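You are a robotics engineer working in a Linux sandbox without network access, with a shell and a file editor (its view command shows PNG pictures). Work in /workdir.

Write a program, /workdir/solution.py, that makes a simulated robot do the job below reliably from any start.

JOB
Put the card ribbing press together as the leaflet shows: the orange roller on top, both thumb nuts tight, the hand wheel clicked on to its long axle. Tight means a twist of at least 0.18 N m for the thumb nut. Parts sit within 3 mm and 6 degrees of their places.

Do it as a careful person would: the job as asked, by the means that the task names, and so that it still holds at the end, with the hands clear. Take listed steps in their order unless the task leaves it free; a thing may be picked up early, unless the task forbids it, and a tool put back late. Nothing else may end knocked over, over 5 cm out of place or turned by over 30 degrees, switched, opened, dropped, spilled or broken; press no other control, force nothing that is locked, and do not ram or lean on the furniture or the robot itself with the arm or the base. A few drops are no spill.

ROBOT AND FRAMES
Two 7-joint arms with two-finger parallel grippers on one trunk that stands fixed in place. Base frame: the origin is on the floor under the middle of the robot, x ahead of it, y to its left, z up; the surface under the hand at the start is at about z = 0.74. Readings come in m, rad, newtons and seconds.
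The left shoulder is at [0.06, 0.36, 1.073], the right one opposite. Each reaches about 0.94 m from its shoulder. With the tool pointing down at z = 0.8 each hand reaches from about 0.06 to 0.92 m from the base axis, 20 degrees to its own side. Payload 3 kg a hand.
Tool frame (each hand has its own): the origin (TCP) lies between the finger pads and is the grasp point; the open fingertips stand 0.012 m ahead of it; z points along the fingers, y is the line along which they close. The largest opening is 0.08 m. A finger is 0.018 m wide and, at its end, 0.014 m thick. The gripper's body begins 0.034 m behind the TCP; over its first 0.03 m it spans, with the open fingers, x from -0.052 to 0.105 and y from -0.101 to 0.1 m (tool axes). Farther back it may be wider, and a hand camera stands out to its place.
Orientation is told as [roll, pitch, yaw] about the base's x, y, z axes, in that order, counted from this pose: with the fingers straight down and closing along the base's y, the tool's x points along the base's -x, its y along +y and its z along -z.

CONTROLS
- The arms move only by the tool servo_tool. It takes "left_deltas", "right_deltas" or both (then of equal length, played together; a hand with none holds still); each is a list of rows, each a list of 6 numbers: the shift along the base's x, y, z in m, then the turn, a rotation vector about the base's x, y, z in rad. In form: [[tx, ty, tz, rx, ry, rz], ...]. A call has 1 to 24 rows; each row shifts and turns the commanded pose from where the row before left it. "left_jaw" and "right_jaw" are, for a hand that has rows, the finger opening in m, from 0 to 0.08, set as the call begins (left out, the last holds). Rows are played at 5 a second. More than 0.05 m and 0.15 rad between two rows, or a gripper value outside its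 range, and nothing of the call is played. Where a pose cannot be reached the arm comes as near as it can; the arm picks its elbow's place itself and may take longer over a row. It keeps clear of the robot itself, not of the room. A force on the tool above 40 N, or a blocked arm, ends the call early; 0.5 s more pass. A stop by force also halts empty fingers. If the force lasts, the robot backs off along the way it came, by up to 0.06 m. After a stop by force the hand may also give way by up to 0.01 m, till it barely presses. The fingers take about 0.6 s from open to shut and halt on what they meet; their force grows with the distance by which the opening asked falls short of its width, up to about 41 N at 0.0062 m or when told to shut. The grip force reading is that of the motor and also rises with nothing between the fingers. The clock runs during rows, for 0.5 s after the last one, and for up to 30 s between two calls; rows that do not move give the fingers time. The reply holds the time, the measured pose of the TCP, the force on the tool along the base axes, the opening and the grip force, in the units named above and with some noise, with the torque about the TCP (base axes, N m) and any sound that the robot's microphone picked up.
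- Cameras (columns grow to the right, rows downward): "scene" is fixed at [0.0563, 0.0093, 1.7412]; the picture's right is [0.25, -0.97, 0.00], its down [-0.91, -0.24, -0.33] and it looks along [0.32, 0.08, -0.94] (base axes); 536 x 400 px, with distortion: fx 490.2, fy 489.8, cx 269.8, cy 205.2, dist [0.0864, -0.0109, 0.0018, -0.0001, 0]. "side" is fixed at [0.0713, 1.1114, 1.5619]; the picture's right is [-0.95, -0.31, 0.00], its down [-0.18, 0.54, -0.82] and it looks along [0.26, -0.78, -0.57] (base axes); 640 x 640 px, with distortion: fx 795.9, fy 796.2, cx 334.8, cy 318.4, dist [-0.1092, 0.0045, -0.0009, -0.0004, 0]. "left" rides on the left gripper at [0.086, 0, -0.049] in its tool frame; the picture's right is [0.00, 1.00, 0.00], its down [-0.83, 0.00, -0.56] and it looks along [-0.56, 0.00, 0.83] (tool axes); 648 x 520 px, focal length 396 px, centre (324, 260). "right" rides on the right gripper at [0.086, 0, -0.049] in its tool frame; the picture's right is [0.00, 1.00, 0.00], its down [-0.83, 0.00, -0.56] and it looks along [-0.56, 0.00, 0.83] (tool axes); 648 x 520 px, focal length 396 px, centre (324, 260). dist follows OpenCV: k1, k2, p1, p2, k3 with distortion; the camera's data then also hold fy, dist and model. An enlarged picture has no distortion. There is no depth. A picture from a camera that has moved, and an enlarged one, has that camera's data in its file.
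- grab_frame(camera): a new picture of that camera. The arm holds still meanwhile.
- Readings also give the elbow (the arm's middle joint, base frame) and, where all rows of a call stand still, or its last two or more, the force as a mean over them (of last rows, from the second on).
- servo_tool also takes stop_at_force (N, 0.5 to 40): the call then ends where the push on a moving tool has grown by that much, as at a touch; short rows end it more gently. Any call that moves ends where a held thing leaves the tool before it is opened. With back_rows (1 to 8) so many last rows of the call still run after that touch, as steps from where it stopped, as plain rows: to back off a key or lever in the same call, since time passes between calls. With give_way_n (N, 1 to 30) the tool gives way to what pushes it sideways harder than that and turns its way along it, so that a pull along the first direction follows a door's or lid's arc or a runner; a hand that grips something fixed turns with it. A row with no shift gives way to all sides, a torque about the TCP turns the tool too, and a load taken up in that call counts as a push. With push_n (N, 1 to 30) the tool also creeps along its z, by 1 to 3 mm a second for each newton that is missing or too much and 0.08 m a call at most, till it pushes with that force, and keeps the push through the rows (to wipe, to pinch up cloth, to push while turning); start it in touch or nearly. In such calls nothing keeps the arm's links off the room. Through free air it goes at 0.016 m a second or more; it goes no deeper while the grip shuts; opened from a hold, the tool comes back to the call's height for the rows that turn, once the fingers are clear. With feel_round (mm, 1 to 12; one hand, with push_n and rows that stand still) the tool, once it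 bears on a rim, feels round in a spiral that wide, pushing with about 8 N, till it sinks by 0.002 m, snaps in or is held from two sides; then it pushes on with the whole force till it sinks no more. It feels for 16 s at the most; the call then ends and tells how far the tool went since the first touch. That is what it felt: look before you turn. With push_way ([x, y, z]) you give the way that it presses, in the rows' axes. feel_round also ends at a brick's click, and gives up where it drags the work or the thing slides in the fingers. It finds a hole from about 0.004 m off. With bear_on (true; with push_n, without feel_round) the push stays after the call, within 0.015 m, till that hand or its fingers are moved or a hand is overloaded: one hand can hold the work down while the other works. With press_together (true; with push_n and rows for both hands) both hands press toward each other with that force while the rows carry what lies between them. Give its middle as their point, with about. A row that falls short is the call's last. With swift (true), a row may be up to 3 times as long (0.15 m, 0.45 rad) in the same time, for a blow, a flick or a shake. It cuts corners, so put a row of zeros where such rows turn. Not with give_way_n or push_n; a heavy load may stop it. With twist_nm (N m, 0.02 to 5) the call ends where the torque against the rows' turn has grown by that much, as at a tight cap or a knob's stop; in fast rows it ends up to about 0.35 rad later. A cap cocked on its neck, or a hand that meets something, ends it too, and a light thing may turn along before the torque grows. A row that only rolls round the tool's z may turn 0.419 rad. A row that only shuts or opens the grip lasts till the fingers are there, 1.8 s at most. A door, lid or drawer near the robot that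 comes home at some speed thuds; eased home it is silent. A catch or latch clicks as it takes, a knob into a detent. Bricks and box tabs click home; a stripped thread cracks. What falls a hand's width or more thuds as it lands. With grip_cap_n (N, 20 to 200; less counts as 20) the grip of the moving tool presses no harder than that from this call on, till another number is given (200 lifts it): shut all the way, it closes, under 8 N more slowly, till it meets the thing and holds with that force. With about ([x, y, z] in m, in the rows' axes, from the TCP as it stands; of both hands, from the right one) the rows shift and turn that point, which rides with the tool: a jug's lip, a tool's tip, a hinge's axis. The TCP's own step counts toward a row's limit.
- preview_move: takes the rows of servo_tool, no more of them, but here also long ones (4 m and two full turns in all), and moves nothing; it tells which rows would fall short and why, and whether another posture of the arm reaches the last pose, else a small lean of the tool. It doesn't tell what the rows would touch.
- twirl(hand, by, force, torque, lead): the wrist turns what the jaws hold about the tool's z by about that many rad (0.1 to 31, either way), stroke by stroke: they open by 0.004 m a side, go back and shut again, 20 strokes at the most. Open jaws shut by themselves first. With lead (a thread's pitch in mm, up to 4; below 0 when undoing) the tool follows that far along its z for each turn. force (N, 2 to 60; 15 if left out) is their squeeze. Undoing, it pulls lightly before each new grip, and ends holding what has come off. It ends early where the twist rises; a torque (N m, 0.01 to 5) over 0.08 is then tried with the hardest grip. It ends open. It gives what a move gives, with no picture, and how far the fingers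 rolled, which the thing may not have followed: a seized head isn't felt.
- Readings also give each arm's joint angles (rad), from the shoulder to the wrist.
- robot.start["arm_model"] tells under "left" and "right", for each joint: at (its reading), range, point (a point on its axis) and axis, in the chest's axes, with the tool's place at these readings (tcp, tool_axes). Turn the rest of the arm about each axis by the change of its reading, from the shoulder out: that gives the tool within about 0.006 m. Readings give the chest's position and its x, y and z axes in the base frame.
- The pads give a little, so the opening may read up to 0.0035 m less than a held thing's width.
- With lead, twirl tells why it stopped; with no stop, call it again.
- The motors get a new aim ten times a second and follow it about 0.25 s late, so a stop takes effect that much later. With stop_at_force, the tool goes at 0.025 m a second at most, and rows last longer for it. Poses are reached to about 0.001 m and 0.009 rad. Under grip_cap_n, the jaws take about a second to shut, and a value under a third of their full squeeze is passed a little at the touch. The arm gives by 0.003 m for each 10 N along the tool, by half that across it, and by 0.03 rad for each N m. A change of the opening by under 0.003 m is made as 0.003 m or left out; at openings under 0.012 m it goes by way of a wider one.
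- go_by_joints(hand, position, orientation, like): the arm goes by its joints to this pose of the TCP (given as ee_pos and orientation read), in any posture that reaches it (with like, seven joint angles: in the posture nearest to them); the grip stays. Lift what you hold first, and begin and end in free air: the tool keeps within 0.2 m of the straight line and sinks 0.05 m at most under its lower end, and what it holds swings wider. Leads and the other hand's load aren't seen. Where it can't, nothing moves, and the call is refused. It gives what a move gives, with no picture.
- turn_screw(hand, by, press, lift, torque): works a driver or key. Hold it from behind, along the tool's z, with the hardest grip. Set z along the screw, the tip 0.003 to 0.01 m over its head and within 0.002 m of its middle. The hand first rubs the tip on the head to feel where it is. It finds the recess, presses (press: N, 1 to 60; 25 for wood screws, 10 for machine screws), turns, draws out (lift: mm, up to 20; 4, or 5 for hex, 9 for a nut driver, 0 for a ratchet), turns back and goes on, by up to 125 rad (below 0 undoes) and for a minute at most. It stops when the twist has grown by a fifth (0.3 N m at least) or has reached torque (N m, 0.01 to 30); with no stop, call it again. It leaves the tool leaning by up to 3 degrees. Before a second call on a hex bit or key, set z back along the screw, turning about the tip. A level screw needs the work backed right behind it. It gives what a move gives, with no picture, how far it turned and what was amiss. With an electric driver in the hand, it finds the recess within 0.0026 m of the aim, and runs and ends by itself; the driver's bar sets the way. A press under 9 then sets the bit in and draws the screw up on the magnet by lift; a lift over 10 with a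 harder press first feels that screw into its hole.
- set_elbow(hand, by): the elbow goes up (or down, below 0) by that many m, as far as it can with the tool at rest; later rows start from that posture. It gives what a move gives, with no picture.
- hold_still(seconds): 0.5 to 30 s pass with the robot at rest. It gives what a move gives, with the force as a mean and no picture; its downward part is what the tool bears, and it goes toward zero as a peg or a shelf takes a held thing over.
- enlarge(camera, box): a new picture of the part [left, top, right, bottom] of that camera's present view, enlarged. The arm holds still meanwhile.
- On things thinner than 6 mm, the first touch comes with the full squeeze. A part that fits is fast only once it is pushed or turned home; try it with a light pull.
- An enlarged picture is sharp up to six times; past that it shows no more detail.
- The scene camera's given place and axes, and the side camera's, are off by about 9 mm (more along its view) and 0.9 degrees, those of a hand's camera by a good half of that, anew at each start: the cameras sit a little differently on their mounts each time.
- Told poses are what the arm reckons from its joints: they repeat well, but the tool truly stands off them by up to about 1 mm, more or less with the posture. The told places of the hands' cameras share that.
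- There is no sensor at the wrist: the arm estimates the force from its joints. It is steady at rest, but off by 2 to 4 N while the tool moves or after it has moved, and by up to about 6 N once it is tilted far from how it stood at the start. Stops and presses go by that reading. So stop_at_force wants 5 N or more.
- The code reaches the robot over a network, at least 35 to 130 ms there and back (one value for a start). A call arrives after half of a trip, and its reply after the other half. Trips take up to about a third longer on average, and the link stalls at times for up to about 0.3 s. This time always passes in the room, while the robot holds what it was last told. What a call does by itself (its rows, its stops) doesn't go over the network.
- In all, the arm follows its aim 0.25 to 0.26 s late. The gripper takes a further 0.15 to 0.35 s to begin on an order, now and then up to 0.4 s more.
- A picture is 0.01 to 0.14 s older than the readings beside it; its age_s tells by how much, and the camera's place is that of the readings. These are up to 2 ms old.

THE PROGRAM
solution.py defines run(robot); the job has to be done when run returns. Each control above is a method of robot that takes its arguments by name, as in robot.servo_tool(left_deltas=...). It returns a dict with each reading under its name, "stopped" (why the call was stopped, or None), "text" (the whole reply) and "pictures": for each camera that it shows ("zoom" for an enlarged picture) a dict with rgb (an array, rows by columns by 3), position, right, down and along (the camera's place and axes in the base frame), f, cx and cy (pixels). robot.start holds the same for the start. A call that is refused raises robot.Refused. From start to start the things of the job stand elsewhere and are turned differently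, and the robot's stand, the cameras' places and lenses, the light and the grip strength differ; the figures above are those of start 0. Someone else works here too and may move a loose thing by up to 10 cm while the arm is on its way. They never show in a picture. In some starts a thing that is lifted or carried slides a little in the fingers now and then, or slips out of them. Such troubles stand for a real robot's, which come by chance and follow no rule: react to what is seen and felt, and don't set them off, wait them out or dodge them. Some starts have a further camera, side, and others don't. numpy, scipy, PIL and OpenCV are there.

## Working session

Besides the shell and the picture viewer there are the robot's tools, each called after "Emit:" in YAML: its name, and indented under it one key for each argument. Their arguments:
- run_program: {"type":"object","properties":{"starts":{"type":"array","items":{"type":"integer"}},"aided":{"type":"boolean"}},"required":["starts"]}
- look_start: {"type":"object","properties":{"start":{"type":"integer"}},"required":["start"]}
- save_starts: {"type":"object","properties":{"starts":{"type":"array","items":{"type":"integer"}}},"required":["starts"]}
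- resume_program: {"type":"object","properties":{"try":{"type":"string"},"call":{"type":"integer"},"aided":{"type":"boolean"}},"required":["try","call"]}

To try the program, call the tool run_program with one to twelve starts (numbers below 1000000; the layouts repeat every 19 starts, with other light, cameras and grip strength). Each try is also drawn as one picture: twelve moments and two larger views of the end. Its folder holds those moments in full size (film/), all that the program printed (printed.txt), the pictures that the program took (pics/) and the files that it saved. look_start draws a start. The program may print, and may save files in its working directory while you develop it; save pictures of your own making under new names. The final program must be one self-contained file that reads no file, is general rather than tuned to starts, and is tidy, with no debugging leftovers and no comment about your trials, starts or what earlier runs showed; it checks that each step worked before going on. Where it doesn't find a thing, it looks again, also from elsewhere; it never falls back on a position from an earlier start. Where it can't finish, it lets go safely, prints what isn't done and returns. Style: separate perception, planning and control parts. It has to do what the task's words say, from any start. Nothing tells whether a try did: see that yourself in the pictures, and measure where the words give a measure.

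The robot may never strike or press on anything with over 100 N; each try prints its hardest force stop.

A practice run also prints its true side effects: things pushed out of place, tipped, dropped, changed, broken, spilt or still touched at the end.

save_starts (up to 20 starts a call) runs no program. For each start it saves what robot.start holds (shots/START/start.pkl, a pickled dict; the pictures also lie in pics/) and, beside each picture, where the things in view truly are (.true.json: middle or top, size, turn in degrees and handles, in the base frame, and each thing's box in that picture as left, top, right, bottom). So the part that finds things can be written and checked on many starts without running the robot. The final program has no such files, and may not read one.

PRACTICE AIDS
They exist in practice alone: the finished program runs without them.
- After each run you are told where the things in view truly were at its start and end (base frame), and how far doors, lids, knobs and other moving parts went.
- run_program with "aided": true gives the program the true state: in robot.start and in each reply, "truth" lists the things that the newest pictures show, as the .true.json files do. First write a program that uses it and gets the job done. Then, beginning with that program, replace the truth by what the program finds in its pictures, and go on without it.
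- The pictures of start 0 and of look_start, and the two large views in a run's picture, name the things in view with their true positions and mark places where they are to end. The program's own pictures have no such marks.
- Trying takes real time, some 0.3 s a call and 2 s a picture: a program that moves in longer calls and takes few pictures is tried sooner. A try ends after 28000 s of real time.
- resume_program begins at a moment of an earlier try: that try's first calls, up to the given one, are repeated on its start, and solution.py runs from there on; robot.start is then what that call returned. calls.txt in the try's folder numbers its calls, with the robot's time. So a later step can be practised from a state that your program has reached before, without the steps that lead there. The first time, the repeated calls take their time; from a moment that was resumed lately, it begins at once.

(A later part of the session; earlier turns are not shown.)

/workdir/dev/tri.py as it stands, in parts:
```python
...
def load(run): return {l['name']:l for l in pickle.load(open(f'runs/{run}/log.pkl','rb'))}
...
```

```bash
cd /workdir; cat src/a_geometry.py src/b_models.py
```

```text
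"""Assembles the card ribbing press with two arms.

The file has five parts: geometry, the models of the kit, perception, planning and control.
Lengths are in metres unless marked as millimetres. A pose is a 4 x 4 matrix.
"""
import itertools
from dataclasses import dataclass, field

import cv2
import numpy as np
from scipy.spatial import ConvexHull
from scipy.spatial.transform import Rotation

MM = 0.001
DEG = np.pi / 180
HANDS = ("left", "right")


# ======================================================================================
# Geometry
# ======================================================================================

def unit(v):
    v = np.asarray(v, float)
    return v / np.maximum(np.linalg.norm(v, axis=-1, keepdims=True), 1e-12)


def pose_of(position=(0, 0, 0), rotation=np.eye(3)):
    pose = np.eye(4)
    pose[:3, :3] = rotation
    pose[:3, 3] = position
    return pose


def shift(x=0.0, y=0.0, z=0.0):
    return pose_of((x, y, z))


def turn(x=0.0, y=0.0, z=0.0):
    return pose_of(rotation=cv2.Rodrigues(np.array([x, y, z], float))[0])


def nudge(six):
    """The pose given by a shift and a rotation vector."""
    return shift(*six[:3]) @ turn(*six[3:])


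def rotvec(rotation):
    return Rotation.from_matrix(rotation[:3, :3]).as_rotvec()


def as_six(pose):
    return np.r_[pose[:3, 3], rotvec(pose)]


def inverse(pose):
    return pose_of(-pose[:3, :3].T @ pose[:3, 3], pose[:3, :3].T)


def apply(pose, points):
    return np.asarray(points) @ pose[:3, :3].T + pose[:3, 3]


def distance(a, b):
    return float(np.linalg.norm(a[:3, 3] - b[:3, 3]))


def angle(a, b):
    return float(np.arccos(np.clip((np.sum(a[:3, :3] * b[:3, :3]) - 1) / 2, -1, 1)))


def tilt(pose):
    return float(np.arccos(np.clip(pose[2, 2], -1, 1)))


def swing(a, b):
    """The least rotation that takes the direction a to the direction b."""
    axis = np.cross(a, b)
    by = np.arctan2(np.linalg.norm(axis), np.dot(a, b))
    if np.linalg.norm(axis) < 1e-9:
        axis = np.cross(a, np.eye(3)[np.argmin(np.abs(a))])
    return turn(*(unit(axis) * by))


def box(xs, ys, zs):
    """The corners of a box given in millimetres."""
    return np.array(list(itertools.product(xs, ys, zs)), float) * MM


def lathe(profile, centre=(0, 0), sides=48):
    """The corners of a round solid about z, given as (radius, z) pairs in millimetres."""
    a = np.arange(sides) * 2 * np.pi / sides
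    rings = [np.c_[centre[0] + r * np.cos(a), centre[1] + r * np.sin(a), np.full(sides, z)]
             for r, z in profile]
    return np.vstack(rings) * MM


class Solid:
    """A convex body: the planes that bound it and its edges."""

    def __init__(self, corners):
        hull = ConvexHull(corners)
        self.corners = corners
        self.triangles = hull.simplices
        self.planes = np.unique(hull.equations.round(7), axis=0)
        self.middle = corners.mean(axis=0)
        self.radius = np.linalg.norm(corners - self.middle, axis=1).max()
        normals = hull.equations[:, :3]
        self.edges = [(*np.delete(hull.simplices[i], k), normals[i], normals[j])
                      for i, neighbours in enumerate(hull.neighbors) for k, j in enumerate(neighbours)
                      if j > i and normals[i] @ normals[j] < 0.9999]

    def gap(self, points):
        """How far the points lie outside (negative: inside)."""
        return (points @ self.planes[:, :3].T + self.planes[:, 3]).max(axis=1)

    def hides(self, points, eye, margin):
        """Which points the solid, grown by the margin, hides from the eye."""
        rays = eye - points
        along = np.clip(np.sum((self.middle - points) * rays, axis=1) / np.sum(rays * rays, axis=1), 0, 1)
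        near = np.linalg.norm(points + along[:, None] * rays - self.middle, axis=1) < self.radius + 2 * margin
        start = points[near] @ self.planes[:, :3].T + self.planes[:, 3] - margin
        slope = rays[near] @ self.planes[:, :3].T + 1e-12
        crossing = -start / slope
        enter = np.where(slope < 0, crossing, 0).max(axis=1, initial=0)
        leave = np.where(slope > 0, crossing, 1).min(axis=1, initial=1)
        near[near] = enter < leave
        return near


class Shape:
    """A union of convex solids with points along all the edges that a camera could see.

    holes are the rims of round holes: (x, y, z, radius, up) in millimetres, up being +1 or -1.
    """

    def __init__(self, solids, holes=(), spacing=1.5 * MM):
        self.solids = [Solid(corners) for corners in solids]
        self.corners = np.vstack(solids)
        self.low, self.high = self.corners.min(axis=0), self.corners.max(axis=0)
        self.radius = np.linalg.norm(self.corners, axis=1).max()
        edges = [(s.corners[a], s.corners[b], m, n) for s in self.solids for a, b, m, n in s.edges]
        rows = self._along(edges, spacing)
        rows = rows[self._exposed(*rows.transpose(1, 0, 2))]
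        for x, y, z, radius, up in holes:
            rim = lathe([(radius, z)], (x, y), sides=24)
            face = np.array([0.0, 0.0, up])
            rim_edges = [(a, b, face, 0 * face) for a, b in zip(rim, np.roll(rim, 1, axis=0))]
            rows = np.vstack([rows, self._along(rim_edges, spacing)])
        self._rows = rows
        self.keep_edges(slice(None))

    def keep_edges(self, which):
        self.points, steps, self.normal_a, self.normal_b = self._rows[which].transpose(1, 0, 2)
        self.tangents, self.lengths = unit(steps), np.linalg.norm(steps, axis=1)
        self.sharp = np.sum(self.normal_a * self.normal_b, axis=1) < np.cos(25 * DEG)

    @staticmethod
    def _along(edges, spacing):
        rows = []
        for a, b, m, n in edges:
            count = max(1, round(np.linalg.norm(b - a) / spacing))
            rows += [(a + (b - a) * (i + 0.5) / count, (b - a) / count, m, n) for i in range(count)]
        return np.array(rows)

    def _exposed(self, points, steps, normal_a, _):
        """Leaves out edges that are buried, or that only join two solids in one flat face."""
        across = np.cross(unit(steps), normal_a)
        filled = sum(self.gap(points + 0.1 * MM * (np.cos(a) * normal_a + np.sin(a) * across)) < 0
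                     for a in (np.arange(24) + 0.02) * np.pi / 12)
        joined = sum(solid.gap(points) < 0.01 * MM for solid in self.solids) > 1
        return ~joined | ((np.abs(filled - 12) > 1) & (filled < 22))

    def gap(self, points):
        return np.min([solid.gap(points) for solid in self.solids], axis=0)

    def hides(self, points, eye, margin):
        hidden = np.zeros(len(points), bool)
        for solid in self.solids:
            hidden |= solid.hides(points, eye, margin)
        return hidden

    def seen_from(self, eye):
        """The indices of the edge points that show from the eye, and which of them are outline."""
        rays = unit(eye - self.points)
        a, b = np.sum(self.normal_a * rays, axis=1), np.sum(self.normal_b * rays, axis=1)
        outline = a * b < 0
        index = np.flatnonzero(outline | (self.sharp & (np.maximum(a, b) > 0.05)))
        index = index[~self.hides(self.points[index], eye, -0.03 * MM)]
        return index, outline[index]


# ======================================================================================
# Models of the kit and of the hand (dimensions in millimetres)
# ======================================================================================

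TABLE_HEIGHT = 0.74
BOARD_HALF = np.array([170, 430]) * MM
BOARD_THICKNESS = 8 * MM
MAT_THICKNESS = 1.2 * MM
HALF_TURN = turn(z=np.pi)
UP = np.array([0.0, 0.0, 1.0])


def prism(outline, ys):
    return np.array([(x, y, z) for x, z in outline for y in ys], float) * MM


def frame_shape():
    insets = [(3 * (1 - np.cos(a)), 3 * (1 - np.sin(a))) for a in np.linspace(0, np.pi / 2, 5)]
    base = np.vstack([box((i - 95, 95 - i), (i - 68, 68 - i), (2 + j, 14 - j)) for i, j in insets])
    half = [box((68, 82), (-10.5, 10.5), (14, 24)),
            lathe([(2.9, 90.5), (2.9, 106.2), (2.1, 107)], (75, 19.5), sides=16)]
    for s in (1, -1):
        half += [np.vstack([box((68, 82), (s * 10.5, s * 28.5), (14, 88.2)),
                            box((69.5, 80.5), (s * 12, s * 27), (90.5,))]),
                 box((-34.65, 34.65), (46.5 + s * 17.05, 46.5 + s * 15.3), (14, 22.1)),
                 box((s * 34.65, s * 32.9), (31.2, 61.8), (14, 22.1))]
    return Shape([base] + half + [corners * (-1, -1, 1) for corners in half], spacing=3 * MM)


def block_shape():
    solids = []
    for xs, y in (((-7.6, 7.6), 10), ((7.6, 13), 15), ((-7.6, -13), 15)):
        solids.append(box(xs, (-y, y), (-15, -0.5)))
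        solids += [np.vstack([box(xs, (s * 5.4, s * y), (-0.5, 12)), box(xs, (s * 7.2, s * y), (15,))])
                   for s in (1, -1)]
    return Shape(solids)


def platform_shape():
    walls = [box((s * 51.4, s * 57), (-24.9, 24.9), (15, 28.6)) for s in (1, -1)]
    return Shape([box((-30, 30), (-12.5, 12.5), (-29, 10.4)), box((-57, 57), (-24.9, 24.9), (10.4, 15))] + walls,
                 spacing=2 * MM)


def roller_shape(long_end):
    axles = [lathe([(4, s * 60), (4, s * (end - 1.2)), (2.8, s * end)], sides=24)
             for s, end in ((1, long_end), (-1, 90))]
    return Shape([lathe([(14.3, -60), (14.3, 60)])] + axles)


def plate_shape():
    return Shape([box((-88, 88), (-28, 28), (-2, 8))] + [box((s * 69, s * 81), (-9, 9), (-8, -2)) for s in (1, -1)],
                 holes=[(s * 75, s * 19.5, z, 3.65, up) for s in (1, -1) for z, up in ((8, 1), (-2, -1))],
                 spacing=2.5 * MM)


def nut_shape():
    return Shape([lathe([(13.05, -3), (13.05, 7)]), lathe([(8, -7), (8, -3)], sides=32)],
                 holes=[(0, 0, 7, 3.35, 1), (0, 0, -7, 3.35, -1)], spacing=1.2 * MM)


def wheel_shape():
    profile = [(26.2, -11), (26.2, 7.7), (26, 8.5), (25.5, 9), (24.7, 9.3), (13, 10.6), (1, 11)]
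    return Shape([lathe(profile)], holes=[(0, 0, -11, 5.35, -1)])


def finger_shape():
    """The finger on the tool's +y side, with its pad at y = 0."""
    tip = [(8.8, 8.2), (7.6, 10.5), (4.5, 11.85)]
    outline = [(s * x, z) for s in (1, -1) for x, z in [(8.8, -5.8)] + tip]
    solids = [prism(outline, (1.6, 9.5)), prism(outline, (9.52, 14.4)),
              np.vstack([box((-8.8, 8.8), (8.2, 15.4), (-5.8,)), box((-10.5, 10.5), (18, 25.3), (-23,))])]
    for s in (1, -1):
        corner = [(s * x, z) for x, z in tip]
        solids += [np.vstack([prism([(s * g, -5.8), (s * 8.8, -5.8), (s * g, 3 - g), (s * 8.8, 3 - g)], (y,))
                              for g, y in ((0, 1.6), (2.25, 0))]),
                   np.vstack([prism([(s * g, 11.85), (s * g, 3 + g), (s * 8.8, 3 + g)] + corner, (y,))
                              for g, y in ((0, 1.6), (2.25, 0))])]
    return Shape(solids, spacing=0.8 * MM)


def surface_points(shape, spacing):
    """Points spread over the faces of a shape, for tests of clearance."""
    points = [shape.points]
    for solid in shape.solids:
        for a, b, c in solid.corners[solid.triangles]:
            n = int(max(np.linalg.norm(b - a), np.linalg.norm(c - a), np.linalg.norm(c - b)) / spacing) + 1
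            i, j = np.triu_indices(n + 1)
            points.append(a + np.outer(i, b - a) / n + np.outer(n - j, c - a) / n)
    points = np.vstack(points)
    return points[np.unique(np.round(points / spacing), axis=0, return_index=True)[1]]


@dataclass(eq=False)
class Hold:
    """A way to take a part: where the middle of the pads goes and along which axis they close."""
    point: tuple
    axis: tuple
    width: float
    cost: float = 0.0
    for_seating: bool = True


@dataclass(eq=False)
class Kind:
    """A kind of thing. rests are the directions in it that can point up when it lies still."""
    name: str
    shape: Shape
    colour: str = ""
    count: int = 1
    round: bool = False
    reversible: bool = False
    rests: tuple = ((0, 0, 1),)
    holds: tuple = ()
    spacing: float = 3 * MM

    def __post_init__(self):
        self.cloud = surface_points(self.shape, self.spacing)
        a, b, c = np.sort(self.shape.high - self.shape.low)
        self.least_area, self.most_area = a * c, b * c
        self.aspects = {}  # the edges that show from each direction, filled in as they are needed

    def turned(self, a, b):
        """The angle between two poses of the part, leaving out turns that make no difference."""
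        if not self.round:
            return min(angle(a, b), angle(a, b @ HALF_TURN))
        along = a[:3, 2] @ b[:3, 2]
        return float(np.arccos(np.clip(abs(along) if self.reversible else along, -1, 1)))


ROLLER_HOLDS = (Hold((0, 0, 0), (0, 1, 0), 29),)
FRAME = Kind("press frame", frame_shape(), "teal", spacing=4 * MM)
BLOCK = Kind("bearing block", block_shape(), "brass", 4, rests=((0, 0, 1), (1, 0, 0), (0, 1, 0), (0, 0, -1)),
             holds=(Hold((0, 0, 7), (1, 0, 0), 26), Hold((0, 0, -5), (1, 0, 0), 26, 0.5, False),
                    *(Hold((x, 0, 0), (0, 1, 0), 30, 0.5, False) for x in (9, -9))))
PLATFORM = Kind("feed platform", platform_shape(), "white", 2, rests=((0, 0, 1), (0, 0.95, 0.31), (0, 0, -1)),
                holds=(Hold((0, 0, 14), (0, 1, 0), 50), Hold((0, 0, -19), (1, 0, 0), 60, 1.0, False),
                       *(Hold((x, y, 27), (1, 0, 0), 5.5, 1.0, False) for x in (54.2, -54.2) for y in (12, -12))))
GREY_ROLLER = Kind("grey roller", roller_shape(90), "white", round=True, reversible=True, rests=((1, 0, 0),),
                   holds=ROLLER_HOLDS)
ORANGE_ROLLER = Kind("orange roller", roller_shape(108), "orange", round=True, rests=((1, 0, 0),),
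                     holds=ROLLER_HOLDS)
PLATE = Kind("top plate", plate_shape(), "teal", rests=((0, 0, 1), (0, 0, -1)),
             holds=tuple(Hold((x, 0, 4.5), (0, 1, 0), 56, abs(x) / 15) for x in (0, 20, -20)))
NUT = Kind("thumb nut", nut_shape(), "brass", 2, round=True, rests=((0, 0, 1), (0.6, 0, 0.8), (0, 0, -1), (1, 0, 0)),
           holds=(Hold((0, 0, 4.5), (0, 1, 0), 26), Hold((0, 0, 7), (0, 1, 0), 26, 1.0)))
WHEEL = Kind("hand wheel", wheel_shape(), "white", round=True, rests=((1, 0, 0), (0, 0, 1), (0, 0, -1)),
             holds=tuple(Hold((x, 0, z), (0, 1, 0), 52.4, cost) for x, z, cost in ((0, 0, 0), (3, 0, 0.3), (0, 4, 1))))
KIT = (FRAME, PLATE, ORANGE_ROLLER, PLATFORM, GREY_ROLLER, WHEEL, BLOCK, NUT)

# Things that only stand in the way. A cradle has the axes of the part in it, x pointing up.
BOARD = Kind("board", Shape([box((-170, 170), (-430, 430), (-1, 0))], spacing=8 * MM), spacing=50 * MM)
LEAFLET = Kind("leaflet", Shape([prism([(0, 8), (0.5, 7.7), (150, 265), (150.5, 264.7)], (-210, 210))], spacing=6 * MM),
               spacing=12 * MM)
ROLLER_CRADLE = Kind("cradle", Shape([box((-17, -6), (-18, 18), (s * 30, s * 47)) for s in (1, -1)]))
WHEEL_CRADLE = Kind("cradle", Shape([box((-28, -12), (s * 10, s * 28), (-12, 12)) for s in (1, -1)]))
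CRADLES = {GREY_ROLLER: ROLLER_CRADLE, ORANGE_ROLLER: ROLLER_CRADLE, WHEEL: WHEEL_CRADLE}

# The hand, in the tool's axes.
FINGER = finger_shape()
PAD_MIDDLE = 3 * MM
WIDEST_OPENING = 0.08
POINTING_DOWN = pose_of(rotation=np.diag([-1.0, 1.0, -1.0]))
HAND_BODY = np.array([[(-21, -102, -98), (21, 102, -34.5)], [(-53, -19, -86), (-21, 19, -47)],
                      [(66, -16, -86), (106, 16, -46)], [(21, -8, -102), (70, 8, -66)],
                      [(-55, -90, -290), (55, 90, -98)]]) * MM
FINGER_BODY = np.array([[(-8.8, 0, -6), (8.8, 14.5, 9)], [(-6, 0, 9), (6, 14.5, 12.2)],
                        [(-10, 8, -15), (10, 21, -6)], [(-10.5, 11, -35), (10.5, 26.5, -15)]]) * MM


def hand_boxes(opening):
    """The hand as boxes, each given by its lowest and its highest corner."""
    finger = FINGER_BODY + (0, opening / 2, 0)
    return np.vstack([finger, np.sort(finger * (1, -1, 1), axis=1), HAND_BODY])


def finger_poses(opening):
    return [shift(y=opening / 2), HALF_TURN @ shift(y=opening / 2)]


@dataclass(eq=False)
class Thing:
    kind: Kind
    pose: np.ndarray
    seat: np.ndarray = None  # its pose in the frame's axes, once it is built in

    @property
    def position(self):
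        return self.pose[:3, 3]
```

```bash
cd /workdir; cat src/c_perception.py; cat dev/S.py dev/t_mount.py; cat solution.py
```

```text
# ======================================================================================
# Perception
# ======================================================================================

NOMINAL_MOUNT = pose_of((0.086, 0, -0.0485)) @ turn(y=-0.5972) @ turn(z=np.pi / 2)
GOOD_MATCH = 0.55


class View:
    """A picture with the pose of its camera, and the shapes known to stand in front of it."""

    def __init__(self, picture, pose, blockers=()):
        self.rgb = picture["rgb"]
        self.image = cv2.GaussianBlur(self.rgb.astype(np.float32), (0, 0), 0.8)
        self.focal = float(picture["f"])
        self.centre = np.array([picture["cx"], picture["cy"]]) - 0.5
        self.size = np.array(self.rgb.shape[1::-1])
        self.pose = pose
        self.blockers = list(blockers)

    @property
    def eye(self):
        return self.pose[:3, 3]

    def project(self, points):
        local = apply(inverse(self.pose), points)
        return self.focal * local[..., :2] / np.maximum(local[..., 2:], 5 * MM) + self.centre

    def shows(self, pixels, border=4):
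        return np.all((pixels >= border) & (pixels <= self.size - 1 - border), axis=-1)

    def on_level(self, pixels, height):
        """The points at this height that the pixels show."""
        flat = (np.asarray(pixels) - self.centre) / self.focal
        rays = flat @ self.pose[:3, :2].T + self.pose[:3, 2]
        return self.eye + rays * (height - self.eye[2]) / np.minimum(rays[..., 2:], -0.01)

    def scale_at(self, point):
        """Pixels to the metre."""
        return self.focal / max(apply(inverse(self.pose), point)[2], 0.02)

    def silhouette(self, bodies, grow=0):
        mask = np.zeros(self.size[::-1], np.uint8)
        for shape, pose in bodies:
            for solid in shape.solids:
                pixels = np.clip(self.project(apply(pose, solid.corners)), -20000, 20000)
                cv2.fillConvexPoly(mask, cv2.convexHull(np.round(pixels).astype(np.int32)), 1)
        return cv2.dilate(mask, np.ones((2 * grow + 1,) * 2, np.uint8)) > 0

    def unblocked(self, points, bodies):
        free = np.ones(len(points), bool)
        for shape, pose in bodies:
            back = inverse(pose)
            free[free] = ~shape.hides(apply(back, points[free]), apply(back, self.eye), 0.3 * MM)
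        return free


def sample(image, pixels):
    """The image's values at the nearest pixels."""
    limit = np.array(image.shape[1::-1]) - 1
    at = np.clip(np.round(pixels).astype(int), 0, limit)
    return image[at[..., 1], at[..., 0]]


# ---------- Fitting a model's edges to the edges in pictures

def visible_edges(shape, pose, view, others):
    """The indices of the shape's edge points that the view should show."""
    index, _ = shape.seen_from(apply(inverse(pose), view.eye))
    index = index[view.shows(view.project(apply(pose, shape.points[index])))]
    points = apply(pose, shape.points[index])
    end_on = np.abs(np.sum(unit(points - view.eye) * (shape.tangents[index] @ pose[:3, :3].T), axis=1)) > 0.95
    return index[~end_on & view.unblocked(points, view.blockers + list(others))]


def match_edges(view, points, tangents, reach):
    """Looks for an edge across each model edge, reach pixels far. Points are in the camera's axes.

    Gives the edges' normals in the picture, the offsets along them and the strengths.
    """
    flat = points[:, :2] / points[:, 2:]
    along = unit(tangents[:, :2] - flat * tangents[:, 2:])
    normals = along[:, ::-1] * (1, -1)
    step = max(0.5, reach / 14)
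    steps = np.arange(-int(reach / step) - 2, int(reach / step) + 3) * step
    grid = ((view.focal * flat + view.centre)[:, None, None] + normals[:, None, None] * steps[:, None, None]
            + along[:, None, None] * np.array([[-1.5], [1.5]])).astype(np.float32).reshape(len(points), -1, 2)
    values = cv2.remap(view.image, grid[..., 0], grid[..., 1], cv2.INTER_LINEAR, borderMode=cv2.BORDER_REPLICATE)
    one, two = values[:, 0::2], values[:, 1::2]
    profile = (one + two) / 2
    across = np.linalg.norm(profile[:, 2:] - profile[:, :-2], axis=2)
    askew = np.linalg.norm(one - two, axis=2)[:, 2:-2] / 3
    middle = across[:, 1:-1]
    peaks = np.where((middle >= across[:, :-2]) & (middle > across[:, 2:]), np.maximum(middle - 2 * askew, 0), 0)
    best = (np.sqrt(peaks) * np.exp(-0.5 * (steps[2:-2] / (0.6 * reach)) ** 2)).argmax(axis=1)
    rows = np.arange(len(best))
    a, b, c = (across[rows, best + k] for k in range(3))
    offsets = steps[best + 2] + 0.5 * step * np.clip((a - c) / np.minimum(a - 2 * b + c, -1e-6), -1, 1)
    return normals, offsets, peaks[rows, best]


@dataclass
class Fit:
    pose: np.ndarray
    match: float  # the share of the expected edges that the pictures bear out
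    edges: int


def fit(shape, pose, views, reach, others=(), slack=(0.02, 0.02, 0.02, 0.5, 0.5, 0.5), slack_axes=None):
    """Moves the shape, by about reach at most, till its edges lie on those in the views.

    slack tells how far each shift and turn may be expected to go, along slack_axes or its own axes.
    """
    first = pose
    axes = np.eye(3) if slack_axes is None else pose[:3, :3].T @ slack_axes[:3, :3]
    axes = np.kron(np.eye(2), axes)
    stiffness = axes @ np.diag(1 / np.square(slack)) @ axes.T
    scales = [view.scale_at(pose[:3, 3]) for view in views]
    stages = int(np.ceil(np.log2(max(reach * max(scales) / 2.5, 1)))) + 1
    hits = []
    for stage in range(stages):
        seen = [visible_edges(shape, pose, view, others) for view in views]
        for _ in range(3):
            hessian, gradient, hits = stiffness.copy(), -stiffness @ as_six(inverse(first) @ pose), []
            for view, index, scale in zip(views, seen, scales):
                if len(index) == 0:
                    continue
                pixels = max(reach * scale / 2 ** stage, 2.5)
                local = inverse(view.pose) @ pose
                points = apply(local, shape.points[index])
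                normals, offsets, strength = match_edges(view, points, shape.tangents[index] @ local[:3, :3].T, pixels)
                slope = np.c_[normals, -np.sum(normals * points[:, :2], axis=1) / points[:, 2]]
                slope = view.focal / points[:, 2:] * slope @ local[:3, :3]
                slope = np.c_[slope, np.cross(shape.points[index], slope)]
                weights = np.clip((strength - 1) / 15, 0, 1) / (pixels * (1 + (offsets / (0.35 * pixels)) ** 2)) ** 2
                hessian += slope.T @ (slope * weights[:, None])
                gradient += slope.T @ (weights * offsets)
                hits.append(np.clip((strength - 1) / 4, 0, 1) * (np.abs(offsets) < np.clip(0.4 * MM * scale, 1, 2)))
            pose = pose @ nudge(np.linalg.solve(hessian, gradient))
    hits = np.concatenate(hits + [np.zeros(1)])
    return Fit(pose, float(hits.mean()), len(hits) - 1)


# ---------- Searching for a shape whose pose is unknown

DIRECTIONS = 16


def edge_maps(image, mask=None):
    """For each direction, how much of an edge facing that way lies near each pixel.

    A second set of maps follows the first; it also rewards a border of the mask that faces that way.
    """
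    dx, dy = cv2.Sobel(image, -1, 1, 0) / 8, cv2.Sobel(image, -1, 0, 1) / 8
    near = np.ones((3, 3), np.uint8)
    plain, borders = [], []
    for a in np.arange(DIRECTIONS) * 2 * np.pi / DIRECTIONS:
        c, s = np.float32(np.cos(a)), np.float32(np.sin(a))
        edge = np.linalg.norm(c * dx + s * dy, axis=2) - 1.5 * np.linalg.norm(c * dy - s * dx, axis=2)
        plain.append(cv2.blur(cv2.dilate(np.clip(edge / 10, 0, 1), near), (3, 3)))
        if mask is None:
            borders.append(plain[-1])
        else:
            inside, outside = (cv2.warpAffine(mask, np.float32([[1, 0, k * c], [0, 1, k * s]]), mask.shape[::-1],
                                              borderMode=cv2.BORDER_REPLICATE) for k in (3, -3))
            borders.append(plain[-1] + inside - outside)
    return np.array(plain + borders)


def template(kind, pose, view):
    """The edges that the part would show: their pixels, and which edge map each belongs to."""
    shape = kind.shape
    key = tuple(np.round(5 * unit(apply(inverse(pose), view.eye))))
    if key not in kind.aspects:
        eye = 0.5 * unit(key)
        index, outline = shape.seen_from(eye)
        length = np.linalg.norm(np.cross(shape.tangents[index], unit(eye)), axis=1) * shape.lengths[index]
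        picks = np.searchsorted(np.cumsum(length), (np.arange(90) + 0.5) / 90 * length.sum())
        kind.aspects[key] = index[picks], outline[picks]
    index, outline = kind.aspects[key]
    points = apply(pose, shape.points[index])
    pixels = view.project(points)
    along = view.project(points + MM * shape.tangents[index] @ pose[:3, :3].T) - pixels
    outward = view.project(points + MM * (shape.normal_a + shape.normal_b)[index] @ pose[:3, :3].T) - pixels
    normals = along[:, ::-1] * (1, -1)
    normals *= np.where(np.sum(normals * outward, axis=1) < 0, -1, 1)[:, None]
    bins = np.round(np.arctan2(normals[:, 1], normals[:, 0]) * DIRECTIONS / (2 * np.pi)).astype(int) % DIRECTIONS
    return pixels, bins + DIRECTIONS * outline


def lying_orientations(kind, leaning):
    """The ways in which a part can lie: flat, or leaning on something."""
    leans = [turn(*(22 * DEG * np.array([np.cos(a), np.sin(a), 0]))) for a in np.arange(6) * np.pi / 3]
    found = {}
    for rest, lean, yaw in itertools.product(kind.rests, leans if leaning else [np.eye(4)], np.arange(0, 360, 9)):
        pose = turn(z=yaw * DEG) @ lean @ swing(unit(rest), UP)
        sideways = () if kind.round else np.outer(pose[:3, 0], pose[:3, 0]).ravel()
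        found.setdefault(tuple(np.round(np.r_[pose[:3, 2], sideways] * 12)), pose)
    return list(found.values())


def sweep(maps, pixels, bins, places):
    """The best score of a template over the places, and which place has it."""
    _, height, width = maps.shape
    offsets = np.round(pixels).astype(int)
    flat = (bins * height + offsets[:, 1]) * width + offsets[:, 0]
    scores = maps.take(flat + (places[:, 1] * width + places[:, 0])[:, None], mode="clip").sum(axis=1)
    return scores.max() / (len(bins) + np.sum(bins >= DIRECTIONS)), places[scores.argmax()]


def search(kind, view, mask, region, floor, leaning, others=()):
    """The best fit of a part whose middle lies in the region of the view; mask marks its colour."""
    middle = view.on_level(np.argwhere(region).mean(axis=0)[::-1], floor)
    zoom = min(1.0, (28 + 180 * kind.shape.radius) / (kind.shape.radius * view.scale_at(middle)))
    image, small_mask, small_region = (
        cv2.copyMakeBorder(cv2.resize(np.float32(a), None, fx=zoom, fy=zoom, interpolation=cv2.INTER_AREA),
                           *[60] * 4, border)
        for a, border in ((view.rgb, cv2.BORDER_REPLICATE), (mask, cv2.BORDER_REPLICATE), (region, cv2.BORDER_CONSTANT)))
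    maps = edge_maps(image, small_mask)
    places = 2 * np.argwhere(small_region[::2, ::2] > 0)[:, ::-1]
    places = places[::len(places) // 900 + 1]
    guesses = []
    for orientation in lying_orientations(kind, leaning) if len(places) else ():
        height = floor - (kind.shape.corners @ orientation[2, :3]).min()
        pose = pose_of(view.on_level(view.project(middle), height), orientation[:3, :3])
        pixels, bins = template(kind, pose, view)
        score, place = sweep(maps, (pixels - view.project(middle)) * zoom, bins, places)
        guesses.append((score, pose_of(view.on_level((place - 59.5) / zoom - 0.5, height), orientation[:3, :3])))
    guesses.sort(key=lambda guess: -guess[0])
    best, tried = Fit(np.eye(4), 0.0, 0), []
    hidden = view.silhouette(view.blockers + list(others))
    for _, pose in guesses:
        if any(distance(pose, other) < 0.3 * kind.shape.radius and kind.turned(pose, other) < 14 * DEG
               for other in tried):
            continue
        tried.append(pose)
        found = fit(kind.shape, pose, [view], 1.5 * MM + 0.07 * kind.shape.radius, others,
                    (0.02, 0.02, 0.003, 0.3, 0.3, 0.5), np.eye(4))
        inside = view.silhouette([(kind.shape, found.pose)])
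        rim = view.silhouette([(kind.shape, found.pose)], round(5 / zoom)) & ~inside & ~hidden
        coloured = (mask & inside).sum() / max((inside & ~hidden).sum(), 0.5 * inside.sum(), 1)
        found.match *= min(1.0, coloured / 0.8) * (1 - 0.5 * (mask & rim).sum() / (rim.sum() + 1))
        best = max(best, found, key=lambda f: f.match)
        if len(tried) == 6:
            break
    return best


# ---------- The hand camera's place, from the fingers that it shows

def fit_mount(wide, close_ups, opening):
    """The camera's pose in the tool's axes, from pictures of the empty fingers."""
    fingers = Kind("fingers", Shape([apply(pose, solid.corners) for pose in finger_poses(opening)
                                     for solid in FINGER.solids], spacing=0.8 * MM), spacing=0.02)
    fingers.shape.keep_edges(fingers.shape.points[:, 2] > -6 * MM)
    view = View(wide, NOMINAL_MOUNT)
    maps = np.pad(edge_maps(cv2.resize(view.image, None, fx=0.5, fy=0.5, interpolation=cv2.INTER_AREA)),
                  ((0, 0), (80, 80), (80, 80)), constant_values=0.3)
    maps[DIRECTIONS:] *= 2
    origin = view.project(np.zeros(3))
    places = np.round(origin / 2).astype(int) + 80 + np.argwhere(np.ones((91, 91))) - 45
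    guesses = []
    for depth, roll in itertools.product(np.arange(-24, 25, 1.5) * MM, (-0.02, 0, 0.02)):
        view.pose = shift(*(depth * unit(NOMINAL_MOUNT[:3, 3]))) @ NOMINAL_MOUNT @ turn(z=roll)
        pixels, bins = template(fingers, np.eye(4), view)
        here = view.project(np.zeros(3))
        score, place = sweep(maps, (pixels - here) / 2, bins, places)
        moved = ((place - 79.5) * 2 - 0.5 - here) / view.scale_at(np.zeros(3))
        guesses.append((score, view.pose @ shift(*-moved)))
    fits = []
    for _, mount in sorted(guesses, key=lambda guess: -guess[0])[:4]:
        views = [View(picture, mount) for picture in [wide] + close_ups]
        found = fit(fingers.shape, np.eye(4), views, 2 * MM, slack=(0.01,) * 3 + (0.008,) * 3)
        found = fit(fingers.shape, found.pose, views, 0.5 * MM, slack=(0.01,) * 3 + (0.008,) * 3)
        fits.append(Fit(inverse(found.pose) @ mount, found.match, found.edges))
    return max(fits, key=lambda f: f.match)


# ---------- Colours, the board and the leaflet

def colour_masks(view):
    """Which pixels have each of the kit's colours, judged against the dark grey of the board."""
    logs = np.log(view.image + 5)
    red, yellow, light = logs[..., 0] - logs[..., 1], logs[..., 1] - logs[..., 2], logs.max(axis=2)
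    free = ~view.silhouette(view.blockers, 4)
    greys = free & (np.abs(red) < 0.13) & (np.abs(yellow) < 0.15) & (light < np.log(135))
    red_0, yellow_0, light_0 = ([np.median(a[greys]) for a in (red, yellow, light)] if greys.mean() > 0.03
                                else (0.01, -0.03, np.log(90)))
    red, yellow, light = red - red_0, yellow - yellow_0, light - light_0
    masks = {"teal": red < -0.22,
             "orange": (red > 0.4) & (yellow < red + 0.38),
             "brass": (yellow > 0.46) & (yellow > red + 0.28) & (red > -0.1),
             "white": (red > -0.12) & (red + yellow < 0.27) & (light > 0.45),
             "dark": (np.abs(red) < 0.12) & (np.abs(yellow) < 0.14) & (light < 0.35)}
    return {name: mask & free for name, mask in masks.items()}


def find_panel(kind, colour, views, height, xs, ys, yaws):
    """Finds a large flat thing of one colour by trying its outline on a grid of places."""
    shape = kind.shape
    rim = shape.points[::max(1, len(shape.points) // 70)]
    along = shape.tangents[::max(1, len(shape.points) // 70)]
    inward = (shape.low + shape.high) / 2 - rim
    inward = 0.012 * unit(inward - along * np.sum(inward * along, axis=1, keepdims=True))
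    places = np.array(list(itertools.product(xs, ys, [height])))
    layers = [(view, cv2.blur(np.float32(colour_masks(view)[colour]), (5, 5)), ~view.silhouette(view.blockers, 16))
              for view in views]
    guesses = []
    for yaw in yaws:
        scores = np.zeros(len(places))
        for view, mask, free in layers:
            inner, outer = (view.project(places[:, None] + apply(turn(z=yaw), rim + s * inward)) for s in (1, -1))
            usable = view.shows(inner) & view.shows(outer) & sample(free, outer)
            scores += np.sum(usable * (sample(mask, inner) - sample(mask, outer) - 0.2), axis=1)
        guesses.append((scores.max(), shift(*places[scores.argmax()]) @ turn(z=yaw)))
    pose = max(guesses, key=lambda guess: guess[0])[1]
    return fit(shape, pose, views, 0.014, slack=(0.05, 0.05, 0.002, 1e-5, 1e-5, 0.1))


def find_board(views):
    return find_panel(BOARD, "dark", views, TABLE_HEIGHT + BOARD_THICKNESS + MAT_THICKNESS,
                      np.arange(0.3, 0.8, 0.012), np.arange(-0.3, 0.3, 0.012), np.arange(-20, 21, 2) * DEG)


def find_leaflet(views, board):
    x, y, z = board[:3, 3]
    return find_panel(LEAFLET, "white", views, z - BOARD_THICKNESS, x + np.arange(0.1, 0.4, 0.01),
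                      y + np.arange(-0.35, 0.35, 0.012), np.arange(-30, 31, 3) * DEG)


# ---------- Telling the parts apart

def blobs(view, mask, board):
    """The patches of the mask that lie on the table and could be a part, nearest the board first."""
    grid = np.stack(np.meshgrid(*map(np.arange, view.size)), axis=-1)
    local = apply(inverse(board), view.on_level(grid, board[2, 3] + 0.01))
    on_table = (local[..., 0] > -0.225) & (local[..., 0] < 0.42) & (np.abs(local[..., 1]) < 0.6)
    mask = cv2.morphologyEx(np.uint8(mask & on_table), cv2.MORPH_CLOSE, np.ones((3, 3), np.uint8))
    mask = cv2.morphologyEx(mask, cv2.MORPH_OPEN, np.ones((3, 3), np.uint8))
    count, labels, stats, centres = cv2.connectedComponentsWithStats(mask)
    found = []
    for k in range(1, count):
        middle = view.on_level(centres[k], board[2, 3])
        area = stats[k, cv2.CC_STAT_AREA] / view.scale_at(middle) ** 2
        if area > 1.5e-4:
            outside = np.maximum(np.abs(apply(inverse(board), middle)[:2]) - BOARD_HALF, 0).sum()
            found.append((outside - area, area, labels == k))
    return [blob[1:] for blob in sorted(found, key=lambda blob: blob[0])]


def carry_over(mask, wide, close):
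    """A mask of the wide view as it lies in an enlarged part of that view."""
    zoom = close.focal / wide.focal
    warp = np.c_[np.eye(2) * zoom, close.centre - zoom * wide.centre]
    return cv2.warpAffine(np.float32(mask), warp, tuple(map(int, close.size))) > 0.5


def identify(kinds, close, mask, region, floor, others):
    """Which of the kinds the region shows, and its fit."""
    results = []
    for leaning in (False, True):
        results += [(kind, search(kind, close, mask, region, floor, leaning, others)) for kind in kinds]
        kind, found = max(results, key=lambda result: result[1].match)
        if found.match > 0.75:
            break
    return kind, found


def find_parts(wide, enlarge, board, known, wanted):
    """Finds parts in a wide view. wanted lists a kind once for each part of it that is missing.

    enlarge(pixels) gives a close view of a piece of the wide one.
    """
    wanted, found = list(wanted), []
    masks = colour_masks(wide)
    for colour in ("teal", "orange", "white", "brass"):
        dismissed = np.zeros_like(masks[colour])
        while any(kind.colour == colour for kind in wanted):
            bodies = [(thing.kind.shape, thing.pose) for thing in known + found]
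            mask = masks[colour] & ~wide.silhouette(bodies, 2)
            patches = blobs(wide, mask & ~dismissed, board)
            if not patches:
                break
            area, patch = patches[0]
            kinds = [kind for kind in KIT if kind in wanted and kind.colour == colour
                     and 0.25 * kind.least_area < area < 4 * kind.most_area]
            if kinds:
                close = enlarge(np.argwhere(patch)[:, ::-1])
                region = cv2.morphologyEx(np.uint8(patch), cv2.MORPH_CLOSE, np.ones((15, 15), np.uint8))
                kind, result = identify(kinds, close, carry_over(mask, wide, close), carry_over(region, wide, close),
                                        board[2, 3], [b for b in bodies if close.silhouette([b]).any()])
                if result.match > GOOD_MATCH:
                    found.append(Thing(kind, result.pose))
                    wanted.remove(kind)
                    continue
            dismissed |= patch
    return found
import os; os.environ['OMP_NUM_THREADS']='1'; os.environ['OPENBLAS_NUM_THREADS']='1'
import glob,pickle,time,sys
for _f in sorted(glob.glob('/workdir/src/[a-y]_*.py')): exec(compile(open(_f).read(),_f,'exec'))
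np.set_printoptions(suppress=True,linewidth=200,precision=2)
def tool_of(d,h): return pose_of(d[h+'_ee_pos'],Rotation.from_euler('xyz',d[h+'_orientation']).as_matrix())@POINTING_DOWN
def overlay(view,bodies,others=()):
    im=view.rgb[:,:,::-1].copy()
    for sh,pose in bodies:
        for p in view.project(apply(pose,sh.points[visible_edges(sh,pose,view,others)])): cv2.circle(im,(int(p[0]*16),int(p[1]*16)),12,(0,0,255),-1,cv2.LINE_AA,4)
    return im[::-1,::-1].copy()
def montage(ims,fn='/workdir/view/m.png',n=3,scale=1):
    ims=[cv2.resize(i,(int(648*scale),int(520*scale)),interpolation=cv2.INTER_AREA) for i in ims]
    while len(ims)%n: ims.append(ims[0]*0)
    cv2.imwrite(fn,np.vstack([np.hstack(ims[i:i+n]) for i in range(0,len(ims),n)]))
from S import *
out={}
for s in (3,4,5,7,8,10,12,13,16,17):
    LL=pickle.load(open(f'runs/006_start{s}/log.pkl','rb')); L={l['name']:l for l in LL}; th=LL[0]['things']; views=[]
    for h in HANDS:
        t=time.time()
        a=fit_mount(L['A_'+h]['pic'],[L['FL_'+h]['pic'],L['FR_'+h]['pic']],L['A_'+h]['read'][h+'_opening'])
        b=fit_mount(L['C_'+h]['pic'],[L['FM_'+h]['pic']],L['C_'+h]['read'][h+'_opening'])
        print(s,h[0],f'{a.match:.2f} {b.match:.2f}',as_six(inverse(NOMINAL_MOUNT)@a.pose)*1000,as_six(b.pose@inverse(a.pose))*1000,f'{time.time()-t:.1f}')
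        out[s,h]=a.pose
        T=tool_of(L['A_'+h]['read'],h); views.append(View(L['A_'+h]['pic'],T@a.pose,[(FINGER,T@p) for p in finger_poses(0.08)]))
    t=time.time(); B=find_board(views); F=find_leaflet(views,B.pose@shift(z=-MAT_THICKNESS))
    tb=[t for t in th if 'board' in t['name']][0]; tl=[t for t in th if 'leaflet' in t['name']]
    print('   board %.2f'%B.match,(B.pose[:3,3]-tb['centre'])*1000+[0,0,751],'leaf %.2f'%F.match,[(apply(inverse(F.pose),t['centre'])*1000,round(rotvec(F.pose)[2]/DEG-90-t['yaw'],1)) for t in tl],f'{time.time()-t:.1f}')
pickle.dump(out,open('dev/mounts.pkl','wb'))
import numpy as np, cv2, pickle, time
from scipy.spatial.transform import Rotation as Rot
R0=np.diag([-1.,1.,-1.])
CAMP=np.array([0.086,0,-0.049])
CAMR=np.array([[0,1,0],[-0.8272,0,-0.5619],[-0.5619,0,0.8272]]).T
def rz(a): return Rot.from_rotvec([0,0,a]).as_matrix()
def ry(a): return Rot.from_rotvec([0,a,0]).as_matrix()
def rx(a): return Rot.from_rotvec([a,0,0]).as_matrix()
class Bot:
    def __init__(s,robot): s.r=robot; s.last=robot.start; s.log=[]
    def pose(s,h):
        return np.array(s.last[h+'_ee_pos']), Rot.from_euler('xyz',s.last[h+'_orientation']).as_matrix()@R0
    def go(s,h,p,R=None,jaw=None,step=0.045,rstep=0.14,tail=0,**kw):
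        p0,Ra=s.pose(h)
        if R is None: R=Ra
        d=np.array(p)-p0; w=Rot.from_matrix(R@Ra.T).as_rotvec()
        n=max(1,int(np.ceil(max(np.linalg.norm(d)/step,np.linalg.norm(w)/rstep))))
        rows=[list(map(float,np.r_[d,w]/n))]*n+[[0]*6]*tail
        while rows:
            a={h+'_deltas':rows[:24]}; rows=rows[24:]
            if jaw is not None: a[h+'_jaw']=jaw
            s.last=s.r.servo_tool(**a,**kw)
            if s.last['stopped']: print('STOPPED',s.last['stopped']); break
        return s.last
    def shot(s,h,name,box=None):
        r=s.r.grab_frame(camera=h) if box is None else s.r.enlarge(camera=h,box=box)
        pic=list(r['pictures'].values())[0]
        s.log.append(dict(name=name,cam=h,pic=pic,truth=r.get('truth'),read={k:v for k,v in s.last.items() if k not in('pictures','truth')},text=r['text']))
        return r
    def look(s,h,target,dist,yaw,pitch=0,off=(0,0)):
        R=rz(yaw)@ry(pitch)@R0
        C=R@CAMR
        d=C@np.array([off[0],off[1],1.]); d/=np.linalg.norm(d)
        p=np.array(target)-d*dist-R@CAMP
        return s.go(h,p,R)
    def save(s): pickle.dump(s.log,open('log.pkl','wb'))
    def zoom(s,h,name,target,size):
        p,R=s.pose(h)
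        q=(R@CAMR).T@(np.array(target)-p-R@CAMP)
        u,v=396.2*q[:2]/q[2]+[324,260]
        w=min(max(396.2*size/q[2]/2,54),324); hh=w*520/648
        u=np.clip(u,w,648-w); v=np.clip(v,hh,520-hh)
        return s.shot(h,name,[int(u-w),int(v-hh),int(u+w),int(v+hh)])
    def still(s,t=0.5): s.last=s.r.hold_still(seconds=t); return s.last
def run(robot):
    b=Bot(robot)
    T={}
    def note(r):
        for t in r.get('truth') or []: T[(t['name'],round(t['centre'][0],2),round(t['centre'][1],2))]=t
    note(robot.start)
    for h in('left','right'):
        p,R=b.pose(h); b.go(h,[p[0],p[1],1.15])
    for h,y in(('left',0.22),('right',-0.22)): b.go(h,[0.40,y,1.25],ry(np.radians(12))@R0)
    b.still(1)
    for h in('left','right'):
        note(b.shot(h,'A_'+h))
        b.shot(h,'FL_'+h,[0,335,230,520]); b.shot(h,'FR_'+h,[418,335,648,520])
    c=[t for t in T.values() if 'board' in t['name']][0]['centre']
    for h,y in(('left',0.22),('right',-0.22))[::1 if c[1]>0 else -1]: b.go(h,[max(c[0]-0.04,0.4),c[1]+y,1.22],ry(np.radians(14))@R0,jaw=0.04)
    b.still(1)
    for h in('left','right'): note(b.shot(h,'C_'+h)); b.shot(h,'FM_'+h,[124,199,524,520])
    seen=[]
    for k,t in sorted(T.items()):
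        if t['name'].split()[-1] in('block','platform','wheel','frame','roller','nut','plate') and all(np.linalg.norm(np.subtract(t['centre'],s))>0.02 for s in seen):
            seen.append(t['centre'])
            h='left' if t['centre'][1]>c[1] else 'right'
            b.zoom(h,'Z_'+t['name'].split()[-1],t['centre'],max(t['size'])*1.3+0.07); b.log[-1]['thing']=t
    b.log[0]['things']=list(T.values())
    b.save()
```

View /workdir/start0/pics/000_scene.png

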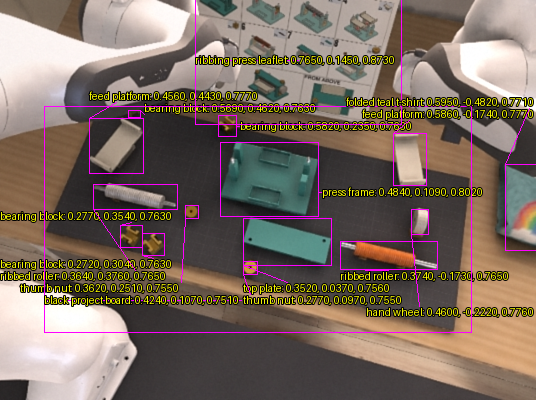

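```bash
cd /workdir; cat > dev/t_parts.py <<'E'
from S import *
M=pickle.load(open('dev/mounts.pkl','rb'))
NAMES={k.name.split()[-1] if 'roller' not in k.name else k.name:k for k in KIT}
def kind_of(t):
    n=t['name']
    if 'roller' in n: return ORANGE_ROLLER if 'orange' in n else GREY_ROLLER
    return NAMES.get(n.split()[-1])
LL=pickle.load(open(f'runs/006_start5/log.pkl','rb'))
for t in LL[0]['things']: print(t)
E
python dev/t_parts.py | cut -c1-260
```

```text
{'name': 'press frame', 'centre': [0.556, 0.056, 0.802], 'size': [0.19, 0.136, 0.107], 'yaw': -2.0, 'tilt': 0, 'foot_top_z': [0.748, 0.855]}
{'name': 'bearing block', 'centre': [0.394, 0.25, 0.763], 'size': [0.026, 0.03, 0.03], 'yaw': 170.0, 'tilt': 0, 'foot_top_z': [0.748, 0.778]}
{'name': 'bearing block', 'centre': [0.571, 0.543, 0.76], 'size': [0.026, 0.03, 0.03], 'yaw': -13.0, 'tilt': 26, 'foot_top_z': [0.74, 0.78]}
{'name': 'bearing block', 'centre': [0.442, 0.234, 0.763], 'size': [0.026, 0.03, 0.03], 'yaw': 136.0, 'tilt': 0, 'foot_top_z': [0.748, 0.778]}
{'name': 'bearing block', 'centre': [0.275, 0.159, 0.753], 'size': [0.026, 0.03, 0.03], 'yaw': 161.0, 'tilt': 90, 'foot_top_z': [0.74, 0.766]}
{'name': 'ribbed roller', 'centre': [0.42, 0.37, 0.765], 'size': [0.029, 0.029, 0.18], 'yaw': 1.0, 'tilt': 90, 'foot_top_z': [0.75, 0.779]}
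{'name': 'ribbed roller', 'centre': [0.42, -0.179, 0.765], 'size': [0.029, 0.029, 0.198], 'yaw': 6.0, 'tilt': 90, 'foot_top_z': [0.75, 0.779]}
{'name': 'feed platform', 'centre': [0.345, 0.367, 0.777], 'size': [0.114, 0.05, 0.058], 'yaw': -115.0, 'tilt': 0, 'foot_top_z': [0.748, 0.806]}
{'name': 'feed platform', 'centre': [0.519, -0.153, 0.777], 'size': [0.114, 0.05, 0.058], 'yaw': -167.0, 'tilt': 0, 'foot_top_z': [0.748, 0.806]}
{'name': 'top plate', 'centre': [0.389, 0.052, 0.756], 'size': [0.176, 0.056, 0.016], 'yaw': 86.0, 'tilt': 0, 'foot_top_z': [0.748, 0.764]}
{'name': 'thumb nut', 'centre': [0.502, 0.472, 0.755], 'size': [0.026, 0.026, 0.014], 'yaw': -90.0, 'tilt': 0, 'foot_top_z': [0.748, 0.762]}
{'name': 'thumb nut', 'centre': [0.312, -0.103, 0.755], 'size': [0.026, 0.026, 0.014], 'yaw': 179.0, 'tilt': 0, 'foot_top_z': [0.748, 0.762]}
{'name': 'hand wheel', 'centre': [0.505, -0.23, 0.776], 'size': [0.052, 0.052, 0.022], 'yaw': -92.0, 'tilt': 90, 'foot_top_z': [0.75, 0.802]}
{'name': 'black project board', 'centre': [0.475, 0.1, 0.751], 'size': [0.86, 0.34, 0.022], 'yaw': -90.0, 'tilt': 0, 'foot_top_z': [0.74, 0.762]}
{'name': 'folded teal t-shirt', 'centre': [0.646, -0.482, 0.771], 'size': [0.215, 0.244, 0.021], 'yaw': -89.0, 'tilt': 0, 'foot_top_z': [0.759, 0.783]}
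{'name': 'ribbing press leaflet', 'centre': [0.792, 0.155, 0.873], 'size': [0.42, 0.193, 0.265], 'yaw': -92.0, 'tilt': 0, 'foot_top_z': [0.74, 1.005]}
```

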